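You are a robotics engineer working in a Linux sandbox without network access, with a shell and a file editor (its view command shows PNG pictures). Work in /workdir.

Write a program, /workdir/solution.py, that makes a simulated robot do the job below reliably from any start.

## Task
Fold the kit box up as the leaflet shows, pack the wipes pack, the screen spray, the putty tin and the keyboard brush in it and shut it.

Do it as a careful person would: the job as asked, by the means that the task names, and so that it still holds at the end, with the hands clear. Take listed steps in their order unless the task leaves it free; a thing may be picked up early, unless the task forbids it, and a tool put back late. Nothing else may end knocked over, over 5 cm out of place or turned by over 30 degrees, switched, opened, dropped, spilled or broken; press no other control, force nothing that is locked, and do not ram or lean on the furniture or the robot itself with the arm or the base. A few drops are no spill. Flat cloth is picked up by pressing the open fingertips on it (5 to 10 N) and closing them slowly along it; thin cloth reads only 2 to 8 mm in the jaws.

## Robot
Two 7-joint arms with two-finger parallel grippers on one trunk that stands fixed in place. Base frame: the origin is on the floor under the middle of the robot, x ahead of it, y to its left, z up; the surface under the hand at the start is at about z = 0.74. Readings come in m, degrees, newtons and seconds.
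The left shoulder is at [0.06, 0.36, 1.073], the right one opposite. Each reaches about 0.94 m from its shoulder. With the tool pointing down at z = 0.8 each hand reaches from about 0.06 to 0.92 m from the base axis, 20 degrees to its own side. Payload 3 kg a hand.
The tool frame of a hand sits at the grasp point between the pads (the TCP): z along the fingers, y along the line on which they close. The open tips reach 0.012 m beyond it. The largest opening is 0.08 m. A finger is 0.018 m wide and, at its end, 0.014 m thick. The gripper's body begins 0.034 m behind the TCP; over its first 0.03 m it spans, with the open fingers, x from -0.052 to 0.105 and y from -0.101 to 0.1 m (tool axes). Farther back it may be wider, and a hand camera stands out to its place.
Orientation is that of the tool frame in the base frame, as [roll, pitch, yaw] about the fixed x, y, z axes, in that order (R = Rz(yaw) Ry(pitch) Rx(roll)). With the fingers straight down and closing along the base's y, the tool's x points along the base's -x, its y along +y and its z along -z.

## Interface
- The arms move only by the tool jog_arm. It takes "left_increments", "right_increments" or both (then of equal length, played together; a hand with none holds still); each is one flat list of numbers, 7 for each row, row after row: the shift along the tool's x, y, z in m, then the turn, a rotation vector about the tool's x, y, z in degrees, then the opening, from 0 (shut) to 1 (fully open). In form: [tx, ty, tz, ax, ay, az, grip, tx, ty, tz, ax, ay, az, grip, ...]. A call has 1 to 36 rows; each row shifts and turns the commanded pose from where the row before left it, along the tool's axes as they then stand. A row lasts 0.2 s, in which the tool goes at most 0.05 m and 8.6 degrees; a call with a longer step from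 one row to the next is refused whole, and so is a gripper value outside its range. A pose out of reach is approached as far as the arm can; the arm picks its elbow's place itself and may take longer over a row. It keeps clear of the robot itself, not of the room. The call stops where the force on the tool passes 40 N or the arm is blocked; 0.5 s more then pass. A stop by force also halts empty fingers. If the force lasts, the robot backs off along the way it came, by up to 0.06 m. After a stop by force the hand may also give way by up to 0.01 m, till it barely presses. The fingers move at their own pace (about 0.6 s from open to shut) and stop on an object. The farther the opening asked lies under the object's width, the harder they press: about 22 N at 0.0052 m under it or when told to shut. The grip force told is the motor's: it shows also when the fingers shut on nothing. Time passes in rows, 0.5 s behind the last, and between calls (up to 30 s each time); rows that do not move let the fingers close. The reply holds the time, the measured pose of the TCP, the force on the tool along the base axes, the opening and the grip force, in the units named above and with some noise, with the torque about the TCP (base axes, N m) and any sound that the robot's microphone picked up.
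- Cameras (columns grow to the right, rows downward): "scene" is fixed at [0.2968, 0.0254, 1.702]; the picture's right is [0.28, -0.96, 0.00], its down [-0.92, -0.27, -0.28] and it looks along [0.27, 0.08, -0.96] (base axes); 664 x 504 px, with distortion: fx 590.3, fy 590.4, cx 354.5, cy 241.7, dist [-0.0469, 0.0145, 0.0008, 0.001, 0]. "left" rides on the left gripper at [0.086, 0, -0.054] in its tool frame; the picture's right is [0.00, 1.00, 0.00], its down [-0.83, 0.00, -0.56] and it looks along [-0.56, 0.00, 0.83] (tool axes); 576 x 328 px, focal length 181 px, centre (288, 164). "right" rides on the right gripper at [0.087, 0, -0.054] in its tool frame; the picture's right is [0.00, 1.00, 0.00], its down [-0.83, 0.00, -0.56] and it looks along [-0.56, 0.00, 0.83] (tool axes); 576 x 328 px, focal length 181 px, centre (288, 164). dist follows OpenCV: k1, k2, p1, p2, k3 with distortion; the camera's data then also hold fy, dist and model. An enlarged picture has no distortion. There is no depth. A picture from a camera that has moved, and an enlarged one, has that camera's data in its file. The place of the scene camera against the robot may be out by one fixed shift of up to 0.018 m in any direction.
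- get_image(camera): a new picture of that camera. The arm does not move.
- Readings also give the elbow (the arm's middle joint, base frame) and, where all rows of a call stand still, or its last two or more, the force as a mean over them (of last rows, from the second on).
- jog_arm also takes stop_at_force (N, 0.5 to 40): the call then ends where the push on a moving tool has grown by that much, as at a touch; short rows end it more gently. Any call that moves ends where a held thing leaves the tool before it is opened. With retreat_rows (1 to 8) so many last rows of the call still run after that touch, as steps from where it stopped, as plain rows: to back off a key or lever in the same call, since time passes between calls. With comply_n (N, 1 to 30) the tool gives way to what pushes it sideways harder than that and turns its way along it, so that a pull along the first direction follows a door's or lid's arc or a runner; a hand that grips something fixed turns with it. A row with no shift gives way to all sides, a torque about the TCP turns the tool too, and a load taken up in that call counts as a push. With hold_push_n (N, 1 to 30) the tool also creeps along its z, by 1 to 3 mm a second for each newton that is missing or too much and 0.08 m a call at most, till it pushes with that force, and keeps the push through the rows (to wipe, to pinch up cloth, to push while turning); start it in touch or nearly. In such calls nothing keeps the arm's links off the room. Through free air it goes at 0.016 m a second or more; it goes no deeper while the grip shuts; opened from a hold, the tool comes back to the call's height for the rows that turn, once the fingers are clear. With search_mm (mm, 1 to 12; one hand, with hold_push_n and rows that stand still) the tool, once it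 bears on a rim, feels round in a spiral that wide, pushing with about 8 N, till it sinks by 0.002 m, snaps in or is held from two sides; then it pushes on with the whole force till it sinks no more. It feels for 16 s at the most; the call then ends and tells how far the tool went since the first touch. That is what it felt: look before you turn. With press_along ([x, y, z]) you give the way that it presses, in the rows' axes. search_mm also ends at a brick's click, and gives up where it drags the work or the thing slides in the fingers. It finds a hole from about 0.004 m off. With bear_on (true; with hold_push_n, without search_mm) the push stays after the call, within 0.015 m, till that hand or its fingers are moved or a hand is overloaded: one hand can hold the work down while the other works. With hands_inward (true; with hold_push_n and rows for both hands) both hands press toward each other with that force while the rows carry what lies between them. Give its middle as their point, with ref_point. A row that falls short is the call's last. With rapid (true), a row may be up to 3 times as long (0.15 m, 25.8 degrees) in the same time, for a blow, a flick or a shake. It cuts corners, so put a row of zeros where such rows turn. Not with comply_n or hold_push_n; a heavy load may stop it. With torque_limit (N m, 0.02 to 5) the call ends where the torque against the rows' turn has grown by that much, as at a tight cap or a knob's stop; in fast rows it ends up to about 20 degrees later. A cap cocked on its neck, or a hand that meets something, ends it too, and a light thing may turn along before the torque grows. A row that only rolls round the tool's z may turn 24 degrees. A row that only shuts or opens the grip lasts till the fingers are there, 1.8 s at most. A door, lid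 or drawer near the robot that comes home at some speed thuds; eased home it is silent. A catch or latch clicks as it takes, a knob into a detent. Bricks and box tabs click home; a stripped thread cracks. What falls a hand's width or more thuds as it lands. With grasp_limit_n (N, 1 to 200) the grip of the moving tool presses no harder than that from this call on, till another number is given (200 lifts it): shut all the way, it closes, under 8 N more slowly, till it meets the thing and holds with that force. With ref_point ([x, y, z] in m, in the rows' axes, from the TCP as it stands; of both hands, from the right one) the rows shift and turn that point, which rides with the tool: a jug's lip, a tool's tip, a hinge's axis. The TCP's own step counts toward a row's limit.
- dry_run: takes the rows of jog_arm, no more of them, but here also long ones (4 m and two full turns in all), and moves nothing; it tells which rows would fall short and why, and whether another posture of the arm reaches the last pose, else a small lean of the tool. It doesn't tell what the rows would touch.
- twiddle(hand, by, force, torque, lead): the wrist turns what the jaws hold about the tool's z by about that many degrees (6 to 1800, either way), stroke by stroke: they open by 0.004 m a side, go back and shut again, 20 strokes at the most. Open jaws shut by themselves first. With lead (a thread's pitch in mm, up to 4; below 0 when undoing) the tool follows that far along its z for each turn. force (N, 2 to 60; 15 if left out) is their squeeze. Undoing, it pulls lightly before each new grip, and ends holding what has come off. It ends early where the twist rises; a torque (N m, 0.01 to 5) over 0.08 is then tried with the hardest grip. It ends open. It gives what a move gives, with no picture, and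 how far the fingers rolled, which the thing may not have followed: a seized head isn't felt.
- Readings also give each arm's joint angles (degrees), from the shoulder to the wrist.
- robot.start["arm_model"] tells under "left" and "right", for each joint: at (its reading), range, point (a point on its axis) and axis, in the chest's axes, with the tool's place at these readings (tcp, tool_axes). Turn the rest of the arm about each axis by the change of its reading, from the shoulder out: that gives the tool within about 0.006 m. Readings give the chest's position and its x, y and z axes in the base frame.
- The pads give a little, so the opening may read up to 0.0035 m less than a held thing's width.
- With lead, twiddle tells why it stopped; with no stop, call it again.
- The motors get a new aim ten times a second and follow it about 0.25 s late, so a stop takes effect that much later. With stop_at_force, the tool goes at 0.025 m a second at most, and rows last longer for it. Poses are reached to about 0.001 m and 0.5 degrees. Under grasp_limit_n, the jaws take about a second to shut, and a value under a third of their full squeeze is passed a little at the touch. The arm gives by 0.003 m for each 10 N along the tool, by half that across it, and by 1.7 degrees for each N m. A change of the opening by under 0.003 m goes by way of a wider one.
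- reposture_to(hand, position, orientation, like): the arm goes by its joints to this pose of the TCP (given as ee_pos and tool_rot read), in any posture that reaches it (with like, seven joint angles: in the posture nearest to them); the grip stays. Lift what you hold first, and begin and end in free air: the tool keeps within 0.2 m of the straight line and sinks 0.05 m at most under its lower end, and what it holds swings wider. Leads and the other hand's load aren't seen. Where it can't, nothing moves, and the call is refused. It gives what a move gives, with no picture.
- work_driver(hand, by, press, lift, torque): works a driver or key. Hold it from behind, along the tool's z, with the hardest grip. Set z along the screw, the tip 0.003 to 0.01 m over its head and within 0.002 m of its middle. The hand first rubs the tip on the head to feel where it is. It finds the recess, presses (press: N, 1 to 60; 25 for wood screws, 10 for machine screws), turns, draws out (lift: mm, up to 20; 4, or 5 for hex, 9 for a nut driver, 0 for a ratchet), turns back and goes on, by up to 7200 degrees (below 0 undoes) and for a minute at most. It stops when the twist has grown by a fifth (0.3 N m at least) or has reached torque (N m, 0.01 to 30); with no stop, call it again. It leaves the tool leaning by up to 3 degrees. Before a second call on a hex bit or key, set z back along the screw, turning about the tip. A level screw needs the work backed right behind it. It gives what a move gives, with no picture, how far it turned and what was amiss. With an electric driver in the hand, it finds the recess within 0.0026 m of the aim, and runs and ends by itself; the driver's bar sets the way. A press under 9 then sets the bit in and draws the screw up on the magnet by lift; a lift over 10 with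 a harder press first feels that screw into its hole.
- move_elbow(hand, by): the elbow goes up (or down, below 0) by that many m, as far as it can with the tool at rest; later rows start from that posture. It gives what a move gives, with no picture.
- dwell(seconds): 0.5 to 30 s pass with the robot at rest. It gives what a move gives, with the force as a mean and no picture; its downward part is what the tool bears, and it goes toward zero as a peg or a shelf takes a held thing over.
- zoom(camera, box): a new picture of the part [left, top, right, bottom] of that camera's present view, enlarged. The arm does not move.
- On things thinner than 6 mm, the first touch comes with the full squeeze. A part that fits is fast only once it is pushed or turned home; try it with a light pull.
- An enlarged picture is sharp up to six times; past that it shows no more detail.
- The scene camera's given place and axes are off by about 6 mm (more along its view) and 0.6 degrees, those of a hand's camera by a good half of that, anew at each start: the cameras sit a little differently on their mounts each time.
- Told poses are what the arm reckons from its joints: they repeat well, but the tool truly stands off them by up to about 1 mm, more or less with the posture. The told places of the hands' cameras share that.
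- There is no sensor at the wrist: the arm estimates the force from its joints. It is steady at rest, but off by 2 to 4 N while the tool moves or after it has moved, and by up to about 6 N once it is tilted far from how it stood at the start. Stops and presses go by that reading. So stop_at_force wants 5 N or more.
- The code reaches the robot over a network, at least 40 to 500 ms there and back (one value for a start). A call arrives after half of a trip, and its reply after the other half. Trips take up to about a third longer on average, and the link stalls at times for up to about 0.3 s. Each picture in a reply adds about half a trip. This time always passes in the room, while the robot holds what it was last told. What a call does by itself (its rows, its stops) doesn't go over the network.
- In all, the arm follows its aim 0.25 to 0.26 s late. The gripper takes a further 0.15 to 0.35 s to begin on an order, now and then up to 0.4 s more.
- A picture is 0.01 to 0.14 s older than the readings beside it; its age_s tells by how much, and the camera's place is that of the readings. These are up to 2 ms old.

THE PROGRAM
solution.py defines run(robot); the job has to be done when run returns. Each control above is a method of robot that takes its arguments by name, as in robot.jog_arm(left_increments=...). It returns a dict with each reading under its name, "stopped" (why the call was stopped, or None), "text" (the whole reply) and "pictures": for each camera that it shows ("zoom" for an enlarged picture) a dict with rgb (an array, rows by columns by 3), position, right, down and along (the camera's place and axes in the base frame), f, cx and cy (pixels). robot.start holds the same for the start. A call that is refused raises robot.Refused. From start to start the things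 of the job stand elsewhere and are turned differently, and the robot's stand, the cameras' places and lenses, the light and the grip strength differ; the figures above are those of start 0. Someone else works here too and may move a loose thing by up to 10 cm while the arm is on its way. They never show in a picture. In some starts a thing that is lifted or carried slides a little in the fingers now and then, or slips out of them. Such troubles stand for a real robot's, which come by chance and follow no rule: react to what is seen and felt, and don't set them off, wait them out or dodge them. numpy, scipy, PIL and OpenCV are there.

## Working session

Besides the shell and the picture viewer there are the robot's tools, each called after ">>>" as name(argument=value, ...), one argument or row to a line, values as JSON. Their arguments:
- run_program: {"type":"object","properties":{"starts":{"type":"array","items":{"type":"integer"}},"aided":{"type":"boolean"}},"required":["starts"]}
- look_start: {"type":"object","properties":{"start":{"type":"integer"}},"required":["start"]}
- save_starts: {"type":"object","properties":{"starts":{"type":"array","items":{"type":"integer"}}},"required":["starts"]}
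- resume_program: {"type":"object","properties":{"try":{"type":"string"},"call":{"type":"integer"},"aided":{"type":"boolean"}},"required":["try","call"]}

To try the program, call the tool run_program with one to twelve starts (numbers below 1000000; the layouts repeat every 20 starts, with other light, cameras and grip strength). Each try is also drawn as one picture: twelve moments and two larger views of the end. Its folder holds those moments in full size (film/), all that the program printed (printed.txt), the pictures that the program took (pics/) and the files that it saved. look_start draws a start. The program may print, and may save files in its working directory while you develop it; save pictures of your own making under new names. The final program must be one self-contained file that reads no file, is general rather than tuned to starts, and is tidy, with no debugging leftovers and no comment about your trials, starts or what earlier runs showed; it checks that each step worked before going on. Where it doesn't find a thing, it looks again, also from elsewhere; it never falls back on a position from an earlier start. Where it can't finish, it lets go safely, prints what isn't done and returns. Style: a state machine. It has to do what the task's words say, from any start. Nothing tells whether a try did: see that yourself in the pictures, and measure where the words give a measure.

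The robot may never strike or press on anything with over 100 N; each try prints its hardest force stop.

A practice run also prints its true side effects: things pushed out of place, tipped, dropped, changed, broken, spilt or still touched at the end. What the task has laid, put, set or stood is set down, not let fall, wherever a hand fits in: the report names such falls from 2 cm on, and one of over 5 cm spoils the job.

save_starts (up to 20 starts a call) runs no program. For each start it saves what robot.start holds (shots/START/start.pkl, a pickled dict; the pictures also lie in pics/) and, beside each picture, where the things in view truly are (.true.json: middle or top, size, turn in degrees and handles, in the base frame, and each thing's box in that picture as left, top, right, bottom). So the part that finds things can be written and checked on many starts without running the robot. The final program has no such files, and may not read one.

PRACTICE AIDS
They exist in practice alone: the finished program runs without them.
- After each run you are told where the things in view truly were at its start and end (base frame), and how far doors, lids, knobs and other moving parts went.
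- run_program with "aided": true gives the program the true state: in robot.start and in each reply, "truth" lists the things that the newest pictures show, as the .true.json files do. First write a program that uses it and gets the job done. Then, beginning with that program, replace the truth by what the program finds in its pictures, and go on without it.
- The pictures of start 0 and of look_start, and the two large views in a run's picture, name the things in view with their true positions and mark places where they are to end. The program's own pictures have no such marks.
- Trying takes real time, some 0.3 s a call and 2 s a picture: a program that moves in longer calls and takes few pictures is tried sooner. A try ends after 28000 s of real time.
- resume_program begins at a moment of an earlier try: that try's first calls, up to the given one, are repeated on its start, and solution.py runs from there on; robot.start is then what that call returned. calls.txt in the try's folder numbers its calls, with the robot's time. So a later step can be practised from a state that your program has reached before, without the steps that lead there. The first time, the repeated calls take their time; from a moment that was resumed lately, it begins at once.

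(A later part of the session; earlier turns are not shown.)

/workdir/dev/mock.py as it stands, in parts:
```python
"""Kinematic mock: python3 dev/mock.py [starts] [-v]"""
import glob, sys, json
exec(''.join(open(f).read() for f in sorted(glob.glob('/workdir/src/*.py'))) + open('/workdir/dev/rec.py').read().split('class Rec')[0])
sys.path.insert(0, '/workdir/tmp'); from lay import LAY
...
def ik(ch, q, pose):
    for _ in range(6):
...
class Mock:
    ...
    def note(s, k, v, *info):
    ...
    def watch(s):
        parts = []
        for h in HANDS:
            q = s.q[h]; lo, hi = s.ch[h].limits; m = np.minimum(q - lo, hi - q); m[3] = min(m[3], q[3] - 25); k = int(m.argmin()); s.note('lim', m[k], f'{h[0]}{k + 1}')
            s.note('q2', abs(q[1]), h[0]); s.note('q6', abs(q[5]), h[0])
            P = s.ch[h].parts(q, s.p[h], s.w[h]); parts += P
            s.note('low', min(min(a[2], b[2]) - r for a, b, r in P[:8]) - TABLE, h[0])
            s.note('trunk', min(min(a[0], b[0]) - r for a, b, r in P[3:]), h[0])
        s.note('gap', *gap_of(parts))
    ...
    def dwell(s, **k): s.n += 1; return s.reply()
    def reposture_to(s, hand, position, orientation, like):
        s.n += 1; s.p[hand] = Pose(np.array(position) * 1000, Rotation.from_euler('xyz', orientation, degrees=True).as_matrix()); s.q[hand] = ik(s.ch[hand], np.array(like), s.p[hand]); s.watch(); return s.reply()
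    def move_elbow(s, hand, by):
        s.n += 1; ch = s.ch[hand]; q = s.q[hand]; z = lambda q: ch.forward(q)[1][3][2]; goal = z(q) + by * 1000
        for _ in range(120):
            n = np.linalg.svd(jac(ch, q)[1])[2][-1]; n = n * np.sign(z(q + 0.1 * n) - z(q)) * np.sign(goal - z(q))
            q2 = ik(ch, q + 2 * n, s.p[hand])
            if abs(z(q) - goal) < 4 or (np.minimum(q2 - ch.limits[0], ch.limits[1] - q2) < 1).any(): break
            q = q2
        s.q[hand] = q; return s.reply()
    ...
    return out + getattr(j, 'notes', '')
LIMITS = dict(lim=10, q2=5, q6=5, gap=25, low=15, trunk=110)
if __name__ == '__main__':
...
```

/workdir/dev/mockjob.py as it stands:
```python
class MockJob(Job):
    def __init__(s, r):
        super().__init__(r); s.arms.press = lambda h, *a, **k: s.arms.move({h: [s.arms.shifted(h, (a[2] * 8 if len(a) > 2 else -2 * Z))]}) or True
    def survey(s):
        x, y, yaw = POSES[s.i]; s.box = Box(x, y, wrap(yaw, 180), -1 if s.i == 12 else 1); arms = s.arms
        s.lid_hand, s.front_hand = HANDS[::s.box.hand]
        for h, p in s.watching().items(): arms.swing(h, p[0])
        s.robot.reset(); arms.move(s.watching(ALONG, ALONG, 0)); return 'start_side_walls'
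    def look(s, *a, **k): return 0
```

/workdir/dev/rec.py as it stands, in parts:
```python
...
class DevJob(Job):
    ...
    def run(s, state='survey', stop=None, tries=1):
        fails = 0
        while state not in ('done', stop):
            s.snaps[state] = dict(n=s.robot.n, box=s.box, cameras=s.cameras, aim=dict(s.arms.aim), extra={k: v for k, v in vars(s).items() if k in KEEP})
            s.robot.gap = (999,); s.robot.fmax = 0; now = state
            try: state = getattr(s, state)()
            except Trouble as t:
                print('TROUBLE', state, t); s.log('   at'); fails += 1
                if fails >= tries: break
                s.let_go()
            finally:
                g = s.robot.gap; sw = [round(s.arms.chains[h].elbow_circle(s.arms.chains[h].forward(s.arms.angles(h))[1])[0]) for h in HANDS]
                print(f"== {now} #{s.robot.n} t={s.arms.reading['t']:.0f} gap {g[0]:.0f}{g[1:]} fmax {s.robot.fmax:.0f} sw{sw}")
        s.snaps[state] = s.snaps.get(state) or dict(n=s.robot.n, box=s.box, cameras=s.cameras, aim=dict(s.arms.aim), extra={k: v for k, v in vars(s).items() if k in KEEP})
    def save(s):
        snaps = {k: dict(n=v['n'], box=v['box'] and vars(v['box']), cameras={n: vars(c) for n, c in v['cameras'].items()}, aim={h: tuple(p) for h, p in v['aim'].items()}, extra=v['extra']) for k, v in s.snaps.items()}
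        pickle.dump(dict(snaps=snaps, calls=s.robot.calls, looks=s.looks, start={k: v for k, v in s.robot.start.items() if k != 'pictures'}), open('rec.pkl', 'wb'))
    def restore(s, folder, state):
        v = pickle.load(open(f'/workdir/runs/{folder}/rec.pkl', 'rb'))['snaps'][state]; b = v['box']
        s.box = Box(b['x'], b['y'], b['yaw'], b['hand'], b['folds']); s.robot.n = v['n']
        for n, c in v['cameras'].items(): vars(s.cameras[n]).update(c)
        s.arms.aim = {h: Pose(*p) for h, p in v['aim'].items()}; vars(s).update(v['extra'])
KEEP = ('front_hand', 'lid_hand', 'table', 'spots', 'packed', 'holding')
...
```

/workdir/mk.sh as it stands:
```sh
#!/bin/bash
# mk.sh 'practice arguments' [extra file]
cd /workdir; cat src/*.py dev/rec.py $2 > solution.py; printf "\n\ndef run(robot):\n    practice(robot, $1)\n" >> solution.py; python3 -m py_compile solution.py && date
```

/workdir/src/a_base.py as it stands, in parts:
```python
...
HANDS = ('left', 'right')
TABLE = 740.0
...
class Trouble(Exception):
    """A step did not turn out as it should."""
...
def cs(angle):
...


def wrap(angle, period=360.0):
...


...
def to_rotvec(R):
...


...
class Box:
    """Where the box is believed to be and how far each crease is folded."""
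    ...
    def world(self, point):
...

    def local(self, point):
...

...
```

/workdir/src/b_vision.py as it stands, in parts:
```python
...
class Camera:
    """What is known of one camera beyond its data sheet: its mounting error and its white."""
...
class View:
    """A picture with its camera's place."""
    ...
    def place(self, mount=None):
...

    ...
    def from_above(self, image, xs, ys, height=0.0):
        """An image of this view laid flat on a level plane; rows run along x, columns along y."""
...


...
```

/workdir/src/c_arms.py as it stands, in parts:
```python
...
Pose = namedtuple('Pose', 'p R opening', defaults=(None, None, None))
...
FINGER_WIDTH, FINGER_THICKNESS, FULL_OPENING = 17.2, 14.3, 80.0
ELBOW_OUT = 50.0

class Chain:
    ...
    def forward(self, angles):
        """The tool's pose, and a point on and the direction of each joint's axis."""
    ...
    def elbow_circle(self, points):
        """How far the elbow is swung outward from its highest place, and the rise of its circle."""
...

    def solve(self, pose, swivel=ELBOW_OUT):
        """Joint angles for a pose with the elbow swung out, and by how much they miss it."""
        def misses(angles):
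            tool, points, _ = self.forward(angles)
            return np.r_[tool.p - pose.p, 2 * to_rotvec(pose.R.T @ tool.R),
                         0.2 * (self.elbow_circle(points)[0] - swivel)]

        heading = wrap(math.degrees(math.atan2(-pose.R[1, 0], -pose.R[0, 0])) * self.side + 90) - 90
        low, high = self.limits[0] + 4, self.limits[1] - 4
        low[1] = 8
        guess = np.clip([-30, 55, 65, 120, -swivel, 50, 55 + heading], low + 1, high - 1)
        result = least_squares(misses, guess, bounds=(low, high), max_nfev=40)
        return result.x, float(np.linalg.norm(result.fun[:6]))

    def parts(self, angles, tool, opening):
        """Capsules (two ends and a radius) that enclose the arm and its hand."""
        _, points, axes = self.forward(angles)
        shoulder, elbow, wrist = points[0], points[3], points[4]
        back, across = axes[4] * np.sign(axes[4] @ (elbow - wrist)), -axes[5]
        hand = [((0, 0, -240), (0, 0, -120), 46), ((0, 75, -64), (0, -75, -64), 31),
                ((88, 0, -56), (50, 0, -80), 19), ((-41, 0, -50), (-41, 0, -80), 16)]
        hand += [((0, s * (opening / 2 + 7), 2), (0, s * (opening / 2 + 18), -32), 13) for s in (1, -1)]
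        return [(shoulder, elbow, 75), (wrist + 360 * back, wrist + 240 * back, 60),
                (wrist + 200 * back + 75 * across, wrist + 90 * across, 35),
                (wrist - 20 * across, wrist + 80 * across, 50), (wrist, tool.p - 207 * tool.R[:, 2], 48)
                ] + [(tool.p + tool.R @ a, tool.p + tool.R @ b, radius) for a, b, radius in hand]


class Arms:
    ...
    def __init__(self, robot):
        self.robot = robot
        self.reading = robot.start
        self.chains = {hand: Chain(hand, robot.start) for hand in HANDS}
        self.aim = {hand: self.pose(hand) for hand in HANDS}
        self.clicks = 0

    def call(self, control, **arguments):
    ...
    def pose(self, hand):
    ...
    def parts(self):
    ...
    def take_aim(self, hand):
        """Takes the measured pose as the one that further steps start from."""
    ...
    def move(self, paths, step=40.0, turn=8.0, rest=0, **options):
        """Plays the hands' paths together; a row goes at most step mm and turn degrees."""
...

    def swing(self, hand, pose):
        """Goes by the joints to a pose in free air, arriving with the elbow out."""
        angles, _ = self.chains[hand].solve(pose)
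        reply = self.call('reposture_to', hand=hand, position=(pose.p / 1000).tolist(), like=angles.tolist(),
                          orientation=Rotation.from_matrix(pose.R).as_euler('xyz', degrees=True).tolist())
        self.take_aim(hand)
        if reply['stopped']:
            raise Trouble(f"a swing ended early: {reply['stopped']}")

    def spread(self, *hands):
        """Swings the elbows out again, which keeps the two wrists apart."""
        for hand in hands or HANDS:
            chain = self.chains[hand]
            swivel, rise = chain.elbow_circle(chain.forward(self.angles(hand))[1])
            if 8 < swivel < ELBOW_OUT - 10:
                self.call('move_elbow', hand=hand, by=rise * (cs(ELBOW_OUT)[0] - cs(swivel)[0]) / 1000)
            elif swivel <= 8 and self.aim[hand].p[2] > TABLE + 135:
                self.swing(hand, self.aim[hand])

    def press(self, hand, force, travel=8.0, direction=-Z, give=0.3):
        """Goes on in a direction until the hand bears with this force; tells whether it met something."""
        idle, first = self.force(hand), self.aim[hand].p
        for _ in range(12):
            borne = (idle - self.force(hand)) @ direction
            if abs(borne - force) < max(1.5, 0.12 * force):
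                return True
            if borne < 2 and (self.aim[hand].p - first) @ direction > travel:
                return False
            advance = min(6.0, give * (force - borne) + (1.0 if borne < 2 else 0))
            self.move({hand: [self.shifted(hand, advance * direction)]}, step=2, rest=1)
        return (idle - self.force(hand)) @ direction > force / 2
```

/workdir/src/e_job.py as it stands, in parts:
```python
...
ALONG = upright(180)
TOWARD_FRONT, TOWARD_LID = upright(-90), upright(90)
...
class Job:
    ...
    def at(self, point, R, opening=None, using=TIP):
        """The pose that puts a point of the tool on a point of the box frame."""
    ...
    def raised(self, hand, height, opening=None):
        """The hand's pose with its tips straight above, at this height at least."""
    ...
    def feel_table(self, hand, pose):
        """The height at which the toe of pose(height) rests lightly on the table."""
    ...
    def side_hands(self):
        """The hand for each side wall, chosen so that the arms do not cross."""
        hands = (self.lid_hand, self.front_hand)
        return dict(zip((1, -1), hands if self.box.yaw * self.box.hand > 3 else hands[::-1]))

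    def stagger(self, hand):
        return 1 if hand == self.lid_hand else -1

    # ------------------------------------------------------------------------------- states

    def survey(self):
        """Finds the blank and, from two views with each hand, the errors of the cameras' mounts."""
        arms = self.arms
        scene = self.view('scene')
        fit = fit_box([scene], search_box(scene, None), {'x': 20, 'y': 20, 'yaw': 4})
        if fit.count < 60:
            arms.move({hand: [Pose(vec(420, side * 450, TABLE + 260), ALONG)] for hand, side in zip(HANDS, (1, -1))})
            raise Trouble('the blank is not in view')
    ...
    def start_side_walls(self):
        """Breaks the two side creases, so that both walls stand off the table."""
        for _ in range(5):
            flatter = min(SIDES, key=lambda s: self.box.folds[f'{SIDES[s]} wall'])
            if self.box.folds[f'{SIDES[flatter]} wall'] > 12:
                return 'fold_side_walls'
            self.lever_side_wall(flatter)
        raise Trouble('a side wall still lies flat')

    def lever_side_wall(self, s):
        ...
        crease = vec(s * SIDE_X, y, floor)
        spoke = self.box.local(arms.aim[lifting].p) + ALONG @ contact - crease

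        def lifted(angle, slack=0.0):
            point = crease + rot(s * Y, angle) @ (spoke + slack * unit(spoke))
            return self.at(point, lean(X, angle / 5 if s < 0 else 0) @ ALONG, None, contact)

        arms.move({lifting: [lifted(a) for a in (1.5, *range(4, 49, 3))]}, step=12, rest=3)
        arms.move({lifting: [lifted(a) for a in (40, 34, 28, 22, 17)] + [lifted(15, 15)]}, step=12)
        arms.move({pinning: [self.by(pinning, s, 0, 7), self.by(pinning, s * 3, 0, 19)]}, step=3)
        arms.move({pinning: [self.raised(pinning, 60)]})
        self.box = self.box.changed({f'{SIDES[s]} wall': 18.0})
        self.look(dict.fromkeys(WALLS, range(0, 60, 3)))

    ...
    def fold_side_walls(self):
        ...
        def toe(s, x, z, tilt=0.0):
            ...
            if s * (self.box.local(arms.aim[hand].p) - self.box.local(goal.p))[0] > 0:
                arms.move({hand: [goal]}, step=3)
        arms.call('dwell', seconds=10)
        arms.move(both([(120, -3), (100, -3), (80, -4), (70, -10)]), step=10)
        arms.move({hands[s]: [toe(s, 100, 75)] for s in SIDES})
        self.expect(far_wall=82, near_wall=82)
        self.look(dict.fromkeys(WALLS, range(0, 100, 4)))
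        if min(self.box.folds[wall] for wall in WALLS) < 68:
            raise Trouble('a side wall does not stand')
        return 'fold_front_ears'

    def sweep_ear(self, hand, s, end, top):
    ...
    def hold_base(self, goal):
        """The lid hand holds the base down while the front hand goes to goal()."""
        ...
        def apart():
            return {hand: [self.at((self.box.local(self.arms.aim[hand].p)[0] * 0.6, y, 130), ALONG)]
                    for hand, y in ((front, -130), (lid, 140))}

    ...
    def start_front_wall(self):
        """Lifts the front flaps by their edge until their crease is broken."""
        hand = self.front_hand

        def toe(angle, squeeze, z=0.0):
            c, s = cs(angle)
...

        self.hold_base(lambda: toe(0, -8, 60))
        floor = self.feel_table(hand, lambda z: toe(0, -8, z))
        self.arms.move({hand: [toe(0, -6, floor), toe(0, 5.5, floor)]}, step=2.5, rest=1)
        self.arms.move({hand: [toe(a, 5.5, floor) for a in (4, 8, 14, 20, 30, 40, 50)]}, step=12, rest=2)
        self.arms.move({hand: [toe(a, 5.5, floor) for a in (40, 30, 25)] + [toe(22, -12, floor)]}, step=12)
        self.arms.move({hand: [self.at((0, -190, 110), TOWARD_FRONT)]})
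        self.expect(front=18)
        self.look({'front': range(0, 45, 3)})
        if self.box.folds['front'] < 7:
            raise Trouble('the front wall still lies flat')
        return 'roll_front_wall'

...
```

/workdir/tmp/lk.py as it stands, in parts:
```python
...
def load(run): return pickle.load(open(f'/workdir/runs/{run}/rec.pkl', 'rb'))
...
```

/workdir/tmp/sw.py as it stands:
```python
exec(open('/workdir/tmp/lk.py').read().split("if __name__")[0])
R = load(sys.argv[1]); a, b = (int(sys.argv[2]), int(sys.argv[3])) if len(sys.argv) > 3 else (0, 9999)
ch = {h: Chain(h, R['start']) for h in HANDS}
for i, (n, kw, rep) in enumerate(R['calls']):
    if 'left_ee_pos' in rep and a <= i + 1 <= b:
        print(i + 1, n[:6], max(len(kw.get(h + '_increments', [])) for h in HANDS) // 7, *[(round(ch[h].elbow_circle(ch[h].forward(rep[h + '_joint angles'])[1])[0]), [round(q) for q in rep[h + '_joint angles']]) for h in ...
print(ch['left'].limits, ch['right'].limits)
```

```bash
cd /workdir && python3 - <<'E'
p='src/c_arms.py'; s=open(p).read()
old=s[s.index('    def solve(self'):s.index('    def parts(self, angles')]
new='''    def solve(self, pose, swivel=ELBOW_OUT):
        """Joint angles for a pose with the elbow swung out this far, and by how much they miss it."""
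        def misses(angles):
            tool, points, _ = self.forward(angles)
            return np.r_[tool.p - pose.p, 2 * to_rotvec(pose.R.T @ tool.R),
                         0.2 * (self.elbow_circle(points)[0] - swivel)]

        heading = wrap(math.degrees(math.atan2(-pose.R[1, 0], -pose.R[0, 0])) * self.side + 90) - 90
        low, high = self.limits[0] + 4, self.limits[1] - 4
        if swivel > 0:
            low[1] = 8
        else:
            high[1] = -8
        guess = np.clip([-40, swivel, 75, 130, -swivel, 50, 5 + swivel + heading], low + 1, high - 1)
        result = least_squares(misses, guess, bounds=(low, high), max_nfev=40)
        return result.x, float(np.linalg.norm(result.fun[:6]))

    def cramped(self, pose):
        """Whether, with the elbow out, the forearm would meet the arm's own foot at this pose."""
        _, points, axes = self.forward(self.solve(pose)[0])
        return np.linalg.norm((points[4] - 90 * axes[5] - points[0])[:2]) < 205

'''
s=s.replace(old,new)
old=s[s.index('    def swing(self'):s.index('    def press(self')]
new='''    def swing(self, hand, pose):
        """Goes by the joints to a pose in free air, arriving with the elbow in its place."""
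        angles, _ = self.chains[hand].solve(pose, self.swivel[hand])
        reply = self.call('reposture_to', hand=hand, position=(pose.p / 1000).tolist(), like=angles.tolist(),
                          orientation=Rotation.from_matrix(pose.R).as_euler('xyz', degrees=True).tolist())
        self.take_aim(hand)
        if reply['stopped']:
            raise Trouble(f"a swing ended early: {reply['stopped']}")

    def spread(self, *hands):
        """Swings the elbows out again, which keeps the two wrists apart."""
        for hand in hands or HANDS:
            chain, wanted = self.chains[hand], self.swivel[hand]
            swivel, rise = chain.elbow_circle(chain.forward(self.angles(hand))[1])
            if 0.08 < swivel / wanted < 0.8:
                self.call('move_elbow', hand=hand, by=rise * (cs(wanted)[0] - cs(swivel)[0]) / 1000)
            elif swivel / wanted <= 0.08 and self.aim[hand].p[2] > TABLE + 135:
                self.swing(hand, self.aim[hand])

'''
s=s.replace(old,new)
s=s.replace('''        self.clicks = 0
''','''        self.swivel = dict.fromkeys(HANDS, ELBOW_OUT)
        self.clicks = 0
''')
open(p,'w').write(s)

p='src/e_job.py'; s=open(p).read()
s=s.replace('''        """Breaks the two side creases, so that both walls stand off the table."""
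''','''        """Breaks the two side creases, so that both walls stand off the table."""
        near = self.side_hands()[-1]
        if self.arms.chains[near].cramped(self.at((-145, 24 * self.stagger(near), 20), ALONG)):
            self.arms.swivel[near] = -ELBOW_OUT
''')
s=s.replace('''        arms.move({lifting: [lifted(a) for a in (40, 34, 28, 22, 17)] + [lifted(15, 15)]}, step=12)
''','''        arms.move({lifting: [lifted(a) for a in (40, 34, 28, 22, 17)] + [lifted(13, 5), lifted(8, 9)]}, step=12)
''')
s=s.replace('''            raise Trouble('a side wall does not stand')
''','''            raise Trouble('a side wall does not stand')
        arms.swivel = dict.fromkeys(HANDS, ELBOW_OUT)
''')
s=s.replace("self.box.local(self.arms.aim[hand].p)[0] * 0.6, y, 130)","self.box.local(self.arms.aim[hand].p)[0] * 0.4, y, 140)")
old=s[s.index("        self.hold_base(lambda: toe(0, -8, 60))"):s.index("        self.arms.move({hand: [self.at((0, -190, 110), TOWARD_FRONT)]})")]
new='''        self.hold_base(lambda: toe(0, -8, 60))
        floor = self.feel_table(hand, lambda z: toe(0, -8, z))
        self.arms.move({hand: [toe(0, -8, floor), toe(0, -4, floor)]}, step=4, rest=1)
        if not self.arms.press(hand, 12, 12, self.box.axes @ Y, give=0.2):
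            raise Trouble('the finger found no edge')
        squeeze = (self.arms.aim[hand].p - toe(0, 0, floor).p) @ self.box.axes @ Y
        self.arms.move({hand: [toe(a, squeeze + min(a, 12) / 4, floor) for a in (2, 4, 8, 14, 20, 30, 40, 50)]},
                       step=8, rest=2)
        self.arms.move({hand: [toe(a, squeeze + 3, floor) for a in (40, 30, 25)] + [toe(22, -12, floor)]}, step=12)
'''
s=s.replace(old,new)
open(p,'w').write(s)
p='dev/mock.py'; s=open(p).read()
s=s.replace("            s.note('trunk',","            s.note('col', np.hypot(*(P[2][1] - P[0][0])[:2]), h[0])\n            s.note('trunk',").replace("LIMITS = dict(lim=10","LIMITS = dict(col=203, lim=10")
open(p,'w').write(s)
p='dev/rec.py'; s=open(p).read()
s=s.replace("aim=dict(s.arms.aim), extra","aim=dict(s.arms.aim), swivel=dict(s.arms.swivel), extra").replace("extra=v['extra']) for k","swivel=v['swivel'], extra=v['extra']) for k").replace("vars(s).update(v['extra'])","vars(s).update(v['extra']); s.arms.swivel = v.get('swivel', s.arms.swivel)")
open(p,'w').write(s)
E
OMP_NUM_THREADS=1 python3 dev/mock.py 3 5 6 8 10 12 18 14; ./mk.sh "stop='roll_front_wall'"
```

```text
 3
 5 |ffe: lim8@8r4 |rfw: lim6@1r4
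 6 |ssw: lim9@12l4 gap-3@1stfl |fsw: lim9@2l4 |rfw: lim-3@3r7
 8
10 |ssw: gap23@22baj6 |fsw: lim7@5r7 |ffe: lim7@8r4
12 |ssw: lim9@12l4 gap12@21j6ca |fsw: lim9@3l4
18 |ffe: lim10@4l7 |sfw: lim10@1l7 |rfw: lim10@1l7
14
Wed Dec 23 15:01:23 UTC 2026
```

```bash
cd /workdir && python3 - <<'E'
p='src/e_job.py'; s=open(p).read()
s=s.replace('''        near = self.side_hands()[-1]
        if self.arms.chains[near].cramped(self.at((-145, 24 * self.stagger(near), 20), ALONG)):
            self.arms.swivel[near] = -ELBOW_OUT
''','''        near = self.side_hands()[-1]
        if self.arms.chains[near].cramped(self.at((-145, 24 * self.stagger(near), 20), ALONG)):
            self.set_near_elbow(ELBOW_IN)
''')
s=s.replace('''        arms.swivel = dict.fromkeys(HANDS, ELBOW_OUT)
''','''        self.set_near_elbow(ELBOW_OUT)
''')
s=s.replace('''    # ------------------------------------------------------------------------------- states
''','''    def set_near_elbow(self, swivel):
        """Swings the elbow of the hand at the near side wall to its other side, if it is not there."""
        arms, near, far = self.arms, self.side_hands()[-1], self.side_hands()[1]
        if arms.swivel[near] != swivel:
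            arms.move({far: [self.raised(far, 120), self.at((130, 70 * self.stagger(far), 120), ALONG)],
                       near: [self.raised(near, 100)]})
            arms.swivel[near] = swivel
            arms.swing(near, self.at((-70, 40 * self.stagger(near), 150), ALONG))

    # ------------------------------------------------------------------------------- states
''')
open(p,'w').write(s)
p='src/c_arms.py'; s=open(p).read()
s=s.replace("ELBOW_OUT = 50.0","ELBOW_OUT, ELBOW_IN = 50.0, -42.0"); open(p,'w').write(s)
p='dev/mock.py'; s=open(p).read()
old=s[s.index('    def reposture_to'):s.index('    def move_elbow')]
new='''    def reposture_to(s, hand, position, orientation, like):
        s.n += 1; goal = Pose(np.array(position) * 1000, Rotation.from_euler('xyz', orientation, degrees=True).as_matrix()); a, b = s.q[hand], ik(s.ch[hand], np.array(like), goal); p0 = s.p[hand].p
        for t in np.linspace(0, 1, 9)[1:]:
            s.q[hand] = a + t * (b - a); s.p[hand] = s.ch[hand].forward(s.q[hand])[0]; keep = {k: s.worst.get(k, (99, 0)) for k in ('q2', 'q6')}; s.watch(); s.worst.update(keep)
            s.note('swing', -np.linalg.norm(s.p[hand].p - p0 - t * (goal.p - p0)), hand[0]); s.note('dip', s.p[hand].p[2] - TABLE, hand[0])
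        s.p[hand] = goal; return s.reply()
'''
s=s.replace(old,new).replace("LIMITS = dict(col","LIMITS = dict(swing=-60, dip=100, col"); open(p,'w').write(s)
E
OMP_NUM_THREADS=1 python3 dev/mock.py 6 12 -v | tr '|' '\n' | grep -v "^su\|^sfw"; ./mk.sh "stop='roll_front_wall'"
```

```text
 6 
ssw: swing-71@2l dip127@2l col325@1l lim9@14l4 q231@1l q628@26l gap30@23j6ca low40@21l trunk175@14l 
fsw: swing-109@11l dip83@11l col230@11l lim9@10l4 q234@1l q633@8l gap36@4blca low43@6l trunk174@3l 
ffe: col242@1l lim18@1l4 q245@1r q641@6r gap36@6babl low35@5r trunk197@8r 
rfw: col342@1l lim-3@3r7 q238@1r q636@1r gap35@6baba low48@1l trunk221@1r
12 
ssw: swing-81@2l dip121@2l col310@1l lim9@13l4 q231@1l q628@25l gap9@22j6ca low40@20l trunk203@13l 
fsw: swing-109@11l dip83@11l col232@11l lim9@3l4 q237@9l q635@8l gap36@4blca low43@6l trunk201@3l 
ffe: col239@9l lim12@5r7 q239@1r q650@9l gap36@7blba low35@6l trunk250@9l 
rfw: col267@5l lim12@1r7 q254@4l q652@3l gap35@5baba low48@1r trunk283@5l
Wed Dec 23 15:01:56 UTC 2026
```

>>> run_program(
  starts=[12,10,6,5],
  aided=true,
)

```text
start 12: the program ran to its end; ended at 39 s after 26 calls; force stops 1, the hardest at 40 N; side effects: kit box left side is still touched; picture: runs/063_start12/film.png
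truly, at the start (base frame, m): kit box middle [0.458, 0.203, 0.741], turned 161.0 degrees; wipes pack middle [0.649, 0.096, 0.75], turned -141.0 degrees; kit box inside top [0.457, 0.202, 0.743], turned 161.0 degrees; screen spray middle [0.734, 0.301, 0.75], turned -113.0 degrees; putty tin middle [0.682, -0.079, 0.75], turned -61.0 degrees; keyboard brush middle [0.639, -0.175, 0.749], turned 162.0 degrees; kit box left lid wing middle [0.475, -0.031, 0.741], turned to 0.0 degrees (shut 90.0, open 0.0); kit box inner wall middle [0.512, 0.358, 0.741], turned to -0.0 degrees (shut 90.0, open 0.0); kit box wall top middle [0.503, 0.332, 0.741], turned to -0.0 degrees (shut 90.0, open 0.0); kit box lid flap middle [0.355, -0.09, 0.741], turned to 0.0 degrees (shut 90.0, open 0.0); kit box left back ear middle [0.52, 0.067, 0.741], turned to 0.0 degrees (shut 90.0, open 0.0); kit box lid middle [0.388, 0.003, 0.741], turned to 0.0 degrees (shut 90.0, open 0.0); kit box front wall middle [0.494, 0.306, 0.741], turned to -0.0 degrees (shut 90.0, open 0.0); kit box left front ear middle [0.592, 0.273, 0.741], turned to -0.0 degrees (shut 90.0, open 0.0); kit box right front ear middle [0.396, 0.341, 0.741], turned to -0.0 degrees (shut 90.0, open 0.0); kit box back wall middle [0.422, 0.101, 0.741], turned to -0.0 degrees (shut 90.0, open 0.0)
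truly, at the end (base frame, m): kit box middle [0.458, 0.204, 0.742], turned 161.0 degrees; wipes pack middle [0.649, 0.096, 0.75], turned -141.0 degrees; kit box inside top [0.458, 0.202, 0.743], turned 161.0 degrees; screen spray middle [0.734, 0.301, 0.75], turned -113.0 degrees; putty tin middle [0.682, -0.079, 0.75], turned -61.0 degrees; keyboard brush middle [0.639, -0.175, 0.749], turned 162.0 degrees; kit box left side middle [0.556, 0.17, 0.741], turned to 0.0 degrees (shut 90.0, open 0.0); kit box right side middle [0.36, 0.238, 0.742], turned to -0.0 degrees (shut 90.0, open 0.0); kit box left back ear middle [0.52, 0.068, 0.742], turned to 0.4 degrees (shut 90.0, open 0.0); kit box right front ear middle [0.397, 0.342, 0.742], turned to 0.0 degrees (shut 90.0, open 0.0); kit box back wall middle [0.423, 0.101, 0.742], turned to 0.0 degrees (shut 90.0, open 0.0); kit box right back ear middle [0.325, 0.136, 0.742], turned to 0.1 degrees (shut 90.0, open 0.0); kit box left front ear middle [0.592, 0.274, 0.742], turned to 0.1 degrees (shut 90.0, open 0.0); kit box front wall middle [0.494, 0.307, 0.742], turned to 0.0 degrees (shut 90.0, open 0.0); kit box wall top middle [0.503, 0.333, 0.742], turned to -0.0 degrees (shut 90.0, open 0.0); kit box left lid wing middle [0.476, -0.03, 0.742], turned to 0.0 degrees (shut 90.0, open 0.0)
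truly, parts that move: kit box left lid wing turns from 90 (shut) to 0 (open) degrees: 0 at the start, 0 to 0 on the way, 0 at the end; kit box inner wall turns from 90 (shut) to 0 (open) degrees: -0 at the start, -0 to -0 on the way, -0 at the end; kit box wall top turns from 90 (shut) to 0 (open) degrees: -0 at the start, -0 to -0 on the way, -0 at the end; kit box lid flap turns from 90 (shut) to 0 (open) degrees: 0 at the start, 0 to 0 on the way, 0 at the end; kit box left back ear turns from 90 (shut) to 0 (open) degrees: 0 at the start, 0 to 0.4 on the way, 0.4 at the end; kit box lid turns from 90 (shut) to 0 (open) degrees: 0 at the start, 0 to 0 on the way, 0 at the end; kit box front wall turns from 90 (shut) to 0 (open) degrees: -0 at the start, -0 to -0 on the way, 0 at the end; kit box left front ear turns from 90 (shut) to 0 (open) degrees: -0 at the start, -0 to 0.1 on the way, 0.1 at the end
== survey #8 t=13 gap 68('bar', 'bar') fmax 2 sw[29, 28]
  look #15 sh0.83/220 err[-0.   0.9] 0.5 
   ! 26 ['stopped in row 4 (left hand): the force on the tool passed its limit at 40 N (the readings are from after the stop); the commanded pose is now the measured one']
TROUBLE start_side_walls a move ended early: stopped in row 4 (left hand): the force on the tool passed its limit at 40 N (the readings are from after the stop); the commanded pose is now the measured one
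 at #26 t=39 F[-137 -24 12][-0 1 0]w60 D[93 24 18][1 0 1]w80  box[-0.3 -1.9  2. ] tilt0
== start_side_walls #26 t=39 gap 48('bar', 'cam') fmax 23 sw[-42, 58]

start 10: the program ran to its end; ended at 95 s after 63 calls; force stops 0; side effects: none; picture: runs/063_start10/film.png
truly, at the start (base frame, m): kit box middle [0.39, -0.07, 0.741], turned 12.0 degrees; wipes pack middle [0.592, 0.093, 0.75], turned -163.0 degrees; kit box inside top [0.389, -0.068, 0.743], turned 12.0 degrees; screen spray middle [0.487, 0.263, 0.75], turned -12.0 degrees; putty tin middle [0.623, -0.226, 0.75], turned -169.0 degrees; keyboard brush middle [0.614, 0.019, 0.749], turned 170.0 degrees; kit box inner wall middle [0.424, -0.23, 0.741], turned to 0.0 degrees (shut 90.0, open 0.0); kit box wall top middle [0.418, -0.203, 0.741], turned to -0.0 degrees (shut 90.0, open 0.0); kit box right front ear middle [0.514, -0.156, 0.741], turned to -0.0 degrees (shut 90.0, open 0.0); kit box front wall middle [0.412, -0.176, 0.741], turned to -0.0 degrees (shut 90.0, open 0.0); kit box right side middle [0.491, -0.048, 0.741], turned to -0.0 degrees (shut 90.0, open 0.0); kit box left front ear middle [0.311, -0.199, 0.741], turned to -0.0 degrees (shut 90.0, open 0.0); kit box left side middle [0.288, -0.092, 0.741], turned to -0.0 degrees (shut 90.0, open 0.0); folded teal t-shirt middle [0.464, -0.479, 0.769], turned -89.0 degrees; box leaflet middle [0.788, 0.071, 0.873], turned -93.0 degrees; folded teal t-shirt middle [0.469, -0.472, 0.75], turned -91.0 degrees
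truly, at the end (base frame, m): kit box middle [0.389, -0.068, 0.742], turned 12.0 degrees; wipes pack middle [0.592, 0.093, 0.75], turned -163.0 degrees; kit box inside top [0.388, -0.066, 0.743], turned 12.0 degrees; screen spray middle [0.487, 0.263, 0.75], turned -12.0 degrees; putty tin middle [0.623, -0.226, 0.75], turned -169.0 degrees; keyboard brush middle [0.614, 0.019, 0.749], turned 170.0 degrees; kit box right side middle [0.469, -0.051, 0.766], turned to 82.4 degrees (shut 90.0, open 0.0); kit box left side middle [0.308, -0.085, 0.766], turned to 82.0 degrees (shut 90.0, open 0.0); kit box left front ear middle [0.33, -0.192, 0.766], turned to -1.0 degrees (shut 90.0, open 0.0); kit box right back ear middle [0.448, 0.055, 0.766], turned to -0.8 degrees (shut 90.0, open 0.0); kit box right front ear middle [0.492, -0.159, 0.766], turned to -0.8 degrees (shut 90.0, open 0.0); kit box left back ear middle [0.286, 0.021, 0.766], turned to -0.9 degrees (shut 90.0, open 0.0); kit box front wall middle [0.411, -0.174, 0.742], turned to 0.1 degrees (shut 90.0, open 0.0); kit box back wall middle [0.367, 0.039, 0.741], turned to -0.0 degrees (shut 90.0, open 0.0); kit box wall top middle [0.417, -0.202, 0.742], turned to -0.0 degrees (shut 90.0, open 0.0); kit box inner wall middle [0.422, -0.229, 0.742], turned to -0.0 degrees (shut 90.0, open 0.0)
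truly, parts that move: kit box inner wall turns from 90 (shut) to 0 (open) degrees: 0 at the start, 0 to 0 on the way, -0 at the end; kit box wall top turns from 90 (shut) to 0 (open) degrees: -0 at the start, -0 to -0 on the way, -0 at the end; kit box right front ear turns from 90 (shut) to 0 (open) degrees: -0 at the start, -5.6 to -0 on the way, -0.8 at the end; kit box front wall turns from 90 (shut) to 0 (open) degrees: -0 at the start, -0 to 2.7 on the way, 0.1 at the end; kit box right side turns from 90 (shut) to 0 (open) degrees: -0 at the start, -0 to 138.5 on the way, 82.4 at the end; kit box left front ear turns from 90 (shut) to 0 (open) degrees: -0 at the start, -4.8 to 0.5 on the way, -1 at the end; kit box left side turns from 90 (shut) to 0 (open) degrees: -0 at the start, -0.1 to 138 on the way, 82 at the end; kit box back wall turns from 90 (shut) to 0 (open) degrees: -0 at the start, -0 to 13.5 on the way, -0 at the end
== survey #8 t=12 gap 68('bar', 'bar') fmax 2 sw[33, 31]
  look #13 sh0.95/256 err[-1.3 -0.8] -0.2 
  look #32 sh0.77/175 err[-0.5 -2.2] -0.2 fw=10/13 nw=3/4
  look #35 sh0.83/223 err[-0.7 -1. ] -0.3 fw=12/13 nw=1/4
  look #49 sh0.77/199 err[-0.6 -2.1] -0.2 fw=18/18 nw=12/13
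== start_side_walls #49 t=68 gap 24('bar', 'j6') fmax 25 sw[49, 46]
  look #52 sh0.83/219 err[-0.5 -1.9] -0.1 fw=18/18 nw=13/13
  look #56 sh0.77/238 err[-0.9 -2.1] -0.2 fw=133/135 nw=130/129
  look #63 sh0.88/283 err[-1.7 -0.8] -0.6 fw=82/82 nw=62/82
TROUBLE fold_side_walls a side wall does not stand
 at #63 t=94 F[-107 -25 87][1 0 -2]w70 D[109 21 86][-0 2 -0]w70 fbe=-1 ffe=-1 fw=82 nbe=-1 nfe=-1 nw=82 box[1.7 0.8 2. ] tilt0
== fold_side_walls #63 t=94 gap 43('cam', 'block') fmax 8 sw[47, 47]

start 6: the program ran to its end; ended at 34 s after 27 calls; force stops 1, the hardest at 40 N; side effects: kit box right side is still touched; picture: runs/063_start6/film.png
truly, at the start (base frame, m): kit box middle [0.437, 0.152, 0.741], turned -19.0 degrees; wipes pack middle [0.673, 0.162, 0.75], turned -25.0 degrees; kit box inside top [0.437, 0.153, 0.743], turned -19.0 degrees; screen spray middle [0.684, 0.266, 0.75], turned -118.0 degrees; putty tin middle [0.668, -0.069, 0.75], turned -42.0 degrees; keyboard brush middle [0.586, 0.046, 0.749], turned 2.0 degrees; kit box right front ear middle [0.499, 0.014, 0.741], turned to -0.0 degrees (shut 90.0, open 0.0); kit box inner wall middle [0.383, -0.004, 0.741], turned to -0.0 degrees (shut 90.0, open 0.0); kit box wall top middle [0.392, 0.022, 0.741], turned to -0.0 degrees (shut 90.0, open 0.0); kit box left lid wing middle [0.418, 0.386, 0.741], turned to 0.0 degrees (shut 90.0, open 0.0); kit box left back ear middle [0.374, 0.288, 0.741], turned to 0.0 degrees (shut 90.0, open 0.0); kit box front wall middle [0.401, 0.049, 0.741], turned to -0.0 degrees (shut 90.0, open 0.0); kit box lid middle [0.506, 0.352, 0.741], turned to -0.0 degrees (shut 90.0, open 0.0); kit box back wall middle [0.472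, 0.255, 0.741], turned to -0.0 degrees (shut 90.0, open 0.0); kit box right side middle [0.535, 0.118, 0.741], turned to -0.0 degrees (shut 90.0, open 0.0); kit box left side middle [0.339, 0.185, 0.741], turned to -0.0 degrees (shut 90.0, open 0.0)
truly, at the end (base frame, m): kit box middle [0.436, 0.152, 0.741], turned -19.0 degrees; wipes pack middle [0.673, 0.162, 0.75], turned -25.0 degrees; kit box inside top [0.437, 0.154, 0.743], turned -19.0 degrees; screen spray middle [0.684, 0.266, 0.75], turned -118.0 degrees; putty tin middle [0.668, -0.069, 0.75], turned -42.0 degrees; keyboard brush middle [0.586, 0.046, 0.749], turned 2.0 degrees; kit box right side middle [0.534, 0.119, 0.741], turned to -0.0 degrees (shut 90.0, open 0.0); kit box left side middle [0.338, 0.186, 0.742], turned to -0.0 degrees (shut 90.0, open 0.0); kit box right front ear middle [0.498, 0.015, 0.742], turned to 0.1 degrees (shut 90.0, open 0.0); kit box left back ear middle [0.374, 0.288, 0.742], turned to 0.0 degrees (shut 90.0, open 0.0); kit box front wall middle [0.401, 0.049, 0.742], turned to 0.0 degrees (shut 90.0, open 0.0); kit box right back ear middle [0.569, 0.221, 0.742], turned to 0.1 degrees (shut 90.0, open 0.0); kit box left front ear middle [0.303, 0.082, 0.741], turned to -0.0 degrees (shut 90.0, open 0.0); kit box wall top middle [0.392, 0.023, 0.742], turned to -0.0 degrees (shut 90.0, open 0.0); kit box back wall middle [0.472, 0.255, 0.741], turned to 0.0 degrees (shut 90.0, open 0.0); kit box inner wall middle [0.383, -0.003, 0.742], turned to -0.0 degrees (shut 90.0, open 0.0)
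truly, parts that move: kit box right front ear turns from 90 (shut) to 0 (open) degrees: -0 at the start, -0 to 0.1 on the way, 0.1 at the end; kit box inner wall turns from 90 (shut) to 0 (open) degrees: -0 at the start, -0 to -0 on the way, -0 at the end; kit box wall top turns from 90 (shut) to 0 (open) degrees: -0 at the start, -0 to -0 on the way, -0 at the end; kit box left lid wing turns from 90 (shut) to 0 (open) degrees: 0 at the start, 0 to 0 on the way, 0 at the end; kit box left back ear turns from 90 (shut) to 0 (open) degrees: 0 at the start, 0 to 0 on the way, 0 at the end; kit box front wall turns from 90 (shut) to 0 (open) degrees: -0 at the start, -0 to -0 on the way, 0 at the end; kit box lid turns from 90 (shut) to 0 (open) degrees: -0 at the start, -0 to -0 on the way, -0 at the end; kit box back wall turns from 90 (shut) to 0 (open) degrees: -0 at the start, -0 to -0 on the way, 0 at the end
== survey #8 t=11 gap 68('bar', 'bar') fmax 2 sw[30, 30]
  look #14 sh0.86/258 err[-0.8 -0.1] -0.2 
   ! 27 ['stopped in row 4 (left hand): the force on the tool passed its limit at 40 N (the readings are from after the stop); the commanded pose is now the measured one']
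TROUBLE start_side_walls a move ended early: stopped in row 4 (left hand): the force on the tool passed its limit at 40 N (the readings are from after the stop); the commanded pose is now the measured one
 at #27 t=34 F[93 -23 18][-0 -0 3]w80 D[-140 23 13][1 -0 1]w60  box[-0.1 -0.2  1. ] tilt0
== start_side_walls #27 t=34 gap 73('block', 'cam') fmax 26 sw[-40, 60]

start 5: the program ran to its end; ended at 109 s after 62 calls; force stops 0; side effects: none; picture: runs/063_start5/film.png
truly, at the start (base frame, m): kit box middle [0.416, -0.025, 0.741], turned -18.0 degrees; wipes pack middle [0.655, 0.117, 0.75], turned 100.0 degrees; kit box inside top [0.417, -0.023, 0.743], turned -18.0 degrees; screen spray middle [0.666, 0.242, 0.75], turned -11.0 degrees; putty tin middle [0.603, -0.117, 0.75], turned -88.0 degrees; keyboard brush middle [0.681, -0.043, 0.749], turned 9.0 degrees; kit box lid flap middle [0.51, 0.272, 0.741], turned to 0.0 degrees (shut 90.0, open 0.0); kit box lid middle [0.48, 0.177, 0.741], turned to 0.0 degrees (shut 90.0, open 0.0); kit box right lid wing middle [0.57, 0.152, 0.741], turned to 0.0 degrees (shut 90.0, open 0.0); kit box left lid wing middle [0.392, 0.209, 0.741], turned to 0.0 degrees (shut 90.0, open 0.0); kit box right front ear middle [0.482, -0.161, 0.741], turned to -0.0 degrees (shut 90.0, open 0.0); kit box back wall middle [0.449, 0.079, 0.741], turned to -0.0 degrees (shut 90.0, open 0.0); kit box right back ear middle [0.548, 0.047, 0.741], turned to 0.0 degrees (shut 90.0, open 0.0); kit box wall top middle [0.375, -0.155, 0.741], turned to -0.0 degrees (shut 90.0, open 0.0); kit box front wall middle [0.384, -0.129, 0.741], turned to -0.0 degrees (shut 90.0, open 0.0); kit box inner wall middle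 [0.367, -0.182, 0.741], turned to 0.0 degrees (shut 90.0, open 0.0)
truly, at the end (base frame, m): kit box middle [0.422, -0.027, 0.742], turned -19.0 degrees; wipes pack middle [0.655, 0.117, 0.75], turned 100.0 degrees; kit box inside top [0.422, -0.025, 0.743], turned -19.0 degrees; screen spray middle [0.666, 0.242, 0.75], turned -11.0 degrees; putty tin middle [0.603, -0.117, 0.75], turned -88.0 degrees; keyboard brush middle [0.681, -0.043, 0.749], turned 9.0 degrees; kit box right side middle [0.499, -0.054, 0.766], turned to 82.8 degrees (shut 90.0, open 0.0); kit box left side middle [0.343, 0.0, 0.766], turned to 80.7 degrees (shut 90.0, open 0.0); kit box right front ear middle [0.463, -0.158, 0.766], turned to -0.9 degrees (shut 90.0, open 0.0); kit box left back ear middle [0.378, 0.103, 0.766], turned to -1.3 degrees (shut 90.0, open 0.0); kit box right back ear middle [0.535, 0.048, 0.766], turned to -0.8 degrees (shut 90.0, open 0.0); kit box left front ear middle [0.306, -0.103, 0.766], turned to -1.3 degrees (shut 90.0, open 0.0); kit box front wall middle [0.386, -0.13, 0.742], turned to 0.0 degrees (shut 90.0, open 0.0); kit box back wall middle [0.458, 0.076, 0.742], turned to -0.0 degrees (shut 90.0, open 0.0); kit box wall top middle [0.376, -0.156, 0.742], turned to -0.0 degrees (shut 90.0, open 0.0); kit box inner wall middle [0.367, -0.182, 0.742], turned to -0.0 degrees (shut 90.0, open 0.0)
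truly, parts that move: kit box lid flap turns from 90 (shut) to 0 (open) degrees: 0 at the start, 0 to 0 on the way, 0 at the end; kit box lid turns from 90 (shut) to 0 (open) degrees: 0 at the start, 0 to 0 on the way, 0 at the end; kit box right lid wing turns from 90 (shut) to 0 (open) degrees: 0 at the start, 0 to 0 on the way, 0 at the end; kit box left lid wing turns from 90 (shut) to 0 (open) degrees: 0 at the start, 0 to 3.8 on the way, 1.4 at the end; kit box right front ear turns from 90 (shut) to 0 (open) degrees: -0 at the start, -6.7 to 0.4 on the way, -0.9 at the end; kit box back wall turns from 90 (shut) to 0 (open) degrees: -0 at the start, -0 to 14 on the way, -0 at the end; kit box right back ear turns from 90 (shut) to 0 (open) degrees: 0 at the start, -6.7 to 0.2 on the way, -0.8 at the end; kit box wall top turns from 90 (shut) to 0 (open) degrees: -0 at the start, -0 to -0 on the way, -0 at the end
== survey #8 t=13 gap 68('bar', 'bar') fmax 2 sw[29, 28]
  look #13 sh0.96/290 err[-0.6  0.1] 0.4 
  look #33 sh0.86/219 err[-0.5 -1.9] 0.2 fw=11/14 nw=1/1
  look #36 sh0.89/272 err[-0.8 -1.5] 0.2 fw=13/14 nw=2/1
  look #49 sh0.87/248 err[-1.1 -1.2] -0.2 fw=17/19 nw=13/13
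== start_side_walls #49 t=79 gap 48('wrist', 'cam') fmax 23 sw[44, 52]
  look #52 sh0.92/265 err[-0.9 -1.2] -0.2 fw=18/19 nw=13/13
  look #56 sh0.80/227 err[-1.5 -0.2] 0.1 fw=138/138 ffe=0/-4 fbe=0/-5 nw=122/121
  look #62 sh0.92/337 err[-1.2 -0.7] -0.5 fw=84/83 nw=56/81
TROUBLE fold_side_walls a side wall does not stand
 at #62 t=108 F[108 -21 86][-0 -0 0]w70 D[-110 21 87][-0 2 -1]w70 fbe=-1 ffe=-1 fw=83 nbe=-1 nfe=-1 nw=81 box[1.2 0.7 2. ] tilt0
== fold_side_walls #62 t=108 gap 37('block', 'cam') fmax 7 sw[45, 51]
```

```bash
cd /workdir && python3 tmp/cl.py 063_start12 16 27 | cut -c1-150; python3 tmp/cl.py 063_start6 21 27 | cut -c1-150; python3 tmp/cl.py 063_start5 22 30 | cut -c1-150;  python3 tmp/t10.py 063_start12 left 26 | head -7;  python3 tmp/sw.py 063_start12 24 26 | head -3
```

```text
16 jog2 F[-142.4 -24.4 30.2][0 0 0]w60 D[92.1 26.3 71.7][1 -1 -0]w80 box=[0 -1 1] tilt=0
17 jog3 F[-142.2 -24.1 14.3][1 -0 0]w60 D[92.1 26.3 71.8][1 -0 0]w80
18 jog3 F[-142.1 -24 12.3][1 1 1]w60 D[92.1 26.3 71.8][1 -0 -0]w80
19 jog2 F[-142.2 -24.2 12.3][0 1 8]w60 D[92 26.4 71.8][2 -0 -0]w80
20 jog2 F[-142.2 -24.2 12.3][1 1 4]w60 D[92.1 26.3 71.8][2 -0 -0]w80
21 jog1 F[-142.2 -24.2 12.3][1 1 4]w60 D[92.1 26.3 71.8][2 -0 0]w80
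22 jog4 F[-142.1 -24.3 12.3][1 1 4]w60 D[93.7 24.4 19.2][1 -1 -0]w80
23 jog4 F[-142.1 -24.3 12.3][1 1 4]w60 D[93.5 23.7 17.9][3 2 9]w80 box=[-0 -2 1] tilt=0
24 jog4 F[-142.1 -24.3 12.3][1 0 4]w60 D[93.5 23.7 17.8][4 3 15]w80
25 jog3 F[-142.2 -23.9 12.3][1 0 3]w60 D[93.4 23.5 17.7][4 7 22]w80
26 jog4 F[-136.8 -23.6 12.4][-0 1 0]w60 D[93.4 23.5 18.1][1 0 1]w80 box=[-0 -2 2] tilt=0
21 jog1 F[92.8 -23.5 71.6][-1 0 1]w80 D[-143.3 23.7 12.4][1 0 0]w60 box=[1 0 1] tilt=0
22 jog4 F[93.1 -23.8 18.6][-0 1 2]w80 D[-143.2 23.8 12.5][1 1 -0]w60
23 jog4 F[93.1 -23.1 17.5][1 0 9]w80 D[-143.3 23.7 12.4][0 1 0]w60
24 jog4 F[92.9 -23.1 17.2][2 -3 19]w80 D[-143.4 23.6 12.5][0 1 1]w60 box=[1 0 2] tilt=0
25 jog2 F[92.9 -23.1 17.2][2 -4 22]w80 D[-143.4 23.6 12.5][-0 1 1]w60
26 jog2 F[92.9 -23.1 17.1][2 -5 26]w80 D[-143.5 23.5 12.6][0 1 1]w60
27 jog4 F[92.9 -23 17.6][-0 -0 3]w80 D[-140 23.4 12.7][1 -0 1]w60 box=[-0 -0 1] tilt=0
22 jog2 F[93.2 -24.1 16.8][3 -3 22]w80 D[-143.3 23.1 12.1][-0 0 -0]w60 box=[1 -0 2] tilt=0
23 jog4 F[93.2 -24.1 16.8][3 -3 22]w80 D[-138 23.3 12.7][-1 0 0]w60
24 jog4 F[93.3 -24.1 16.8][3 -2 22]w80 D[-136.6 23.1 12.8][-12 2 2]w60 box=[1 -0 1] tilt=0
25 jog2 F[93.3 -24.1 16.8][3 -2 22]w80 D[-136.5 23.1 12.8][-12 2 2]w60
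26 jog2 F[93.4 -24 16.8][3 -2 22]w80 D[-136.5 23.2 12.8][-8 0 1]w60 box=[0 1 1] tilt=0
27 jog2 F[93.4 -24 16.8][3 -2 22]w80 D[-136.4 23.2 12.8][-10 3 2]w60
28 jog19 F[93.8 -23.9 16.8][5 -2 22]w80 D[-73.4 22.9 160 ][-9 3 6]w60 bac=14 box=[22 0 55] fro=4 fs=42 ns=12 tilt=42
29 jog14 F[93.8 -23.9 16.8][4 -2 22]w80 D[-140.1 22.7 42.1][-1 -1 1]w60 bac=2 box=[3 0 16] fro=2 fs=11 ns=1 tilt=11
30 jog8 F[92.8 -24.7 26.9][-0 1 0]w80 D[-139.6 22.8 42.1][0 -1 1]w60 box=[-1 1 1] fro=1 fs=14 ns=1 tilt=0
[332. 269. 752.] [-73. -45. 120. 161.  99.  38. -65.] -42 wrist [271. 206. 959.] col 262.0 351.0
[334. 269. 752.] [-73. -45. 120. 161.  99.  38. -65.] -42 wrist [273. 206. 959.] col 263.0 353.0
[336. 268. 752.] [-74. -45. 120. 161.  99.  38. -65.] -42 wrist [275. 205. 959.] col 265.0 354.0
[336. 268. 752.] [-74. -45. 120. 161.  99.  38. -65.] -42 wrist [275. 205. 959.] col 265.0 354.0
[-73.4, -44.7, 119.6, 160.7, 98.5, 38.3, -64.3] 1.7000000000000028
24 jog_ar 4 (-42, [-73, -44, 120, 161, 99, 38, -65]) (58, [5, 78, 59, 74, -46, 66, 80])
25 jog_ar 3 (-42, [-73, -44, 120, 161, 99, 38, -65]) (58, [5, 78, 58, 74, -46, 66, 80])
26 jog_ar 4 (-42, [-73, -45, 120, 161, 98, 38, -64]) (58, [5, 78, 58, 74, -46, 66, 80])
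```

```bash
cd /workdir && cat > tmp/t12.py <<'E'
exec(open('/workdir/tmp/lk.py').read().split("if __name__")[0])
POSES = pickle.load(open('/workdir/tmp/truth.pkl', 'rb'))['poses']
out=[]
for i in (6,12,5,10):
    st=pickle.load(open(f'/workdir/shots/{i}/start.pkl','rb'))
    v=View(st['pictures']['scene'],Camera(10,.6))
    x,y,yaw=POSES[i]; b=Box(x,y,wrap(yaw,180),-1 if i==12 else 1)
    xs=np.arange(x+60,x-240,-1.); ys=np.arange(y+160,y-160,-1.)
    im=np.clip(v.from_above(v.rgb,xs,ys)[...,::-1],0,255).astype('u1').copy()
    st_=-1 if i in (12,10) else 1
    for dy in (-37,37):
        p=b.world((-137,24*st_+dy,0)); cv2.circle(im,(int(ys[0]-p[1]),int(xs[0]-p[0])),8,(0,0,255),1)
    out.append(im)
cv2.imwrite('/workdir/tmp/a.png',np.hstack(out))
E
python3 tmp/t12.py
```

```text
(no output)
```

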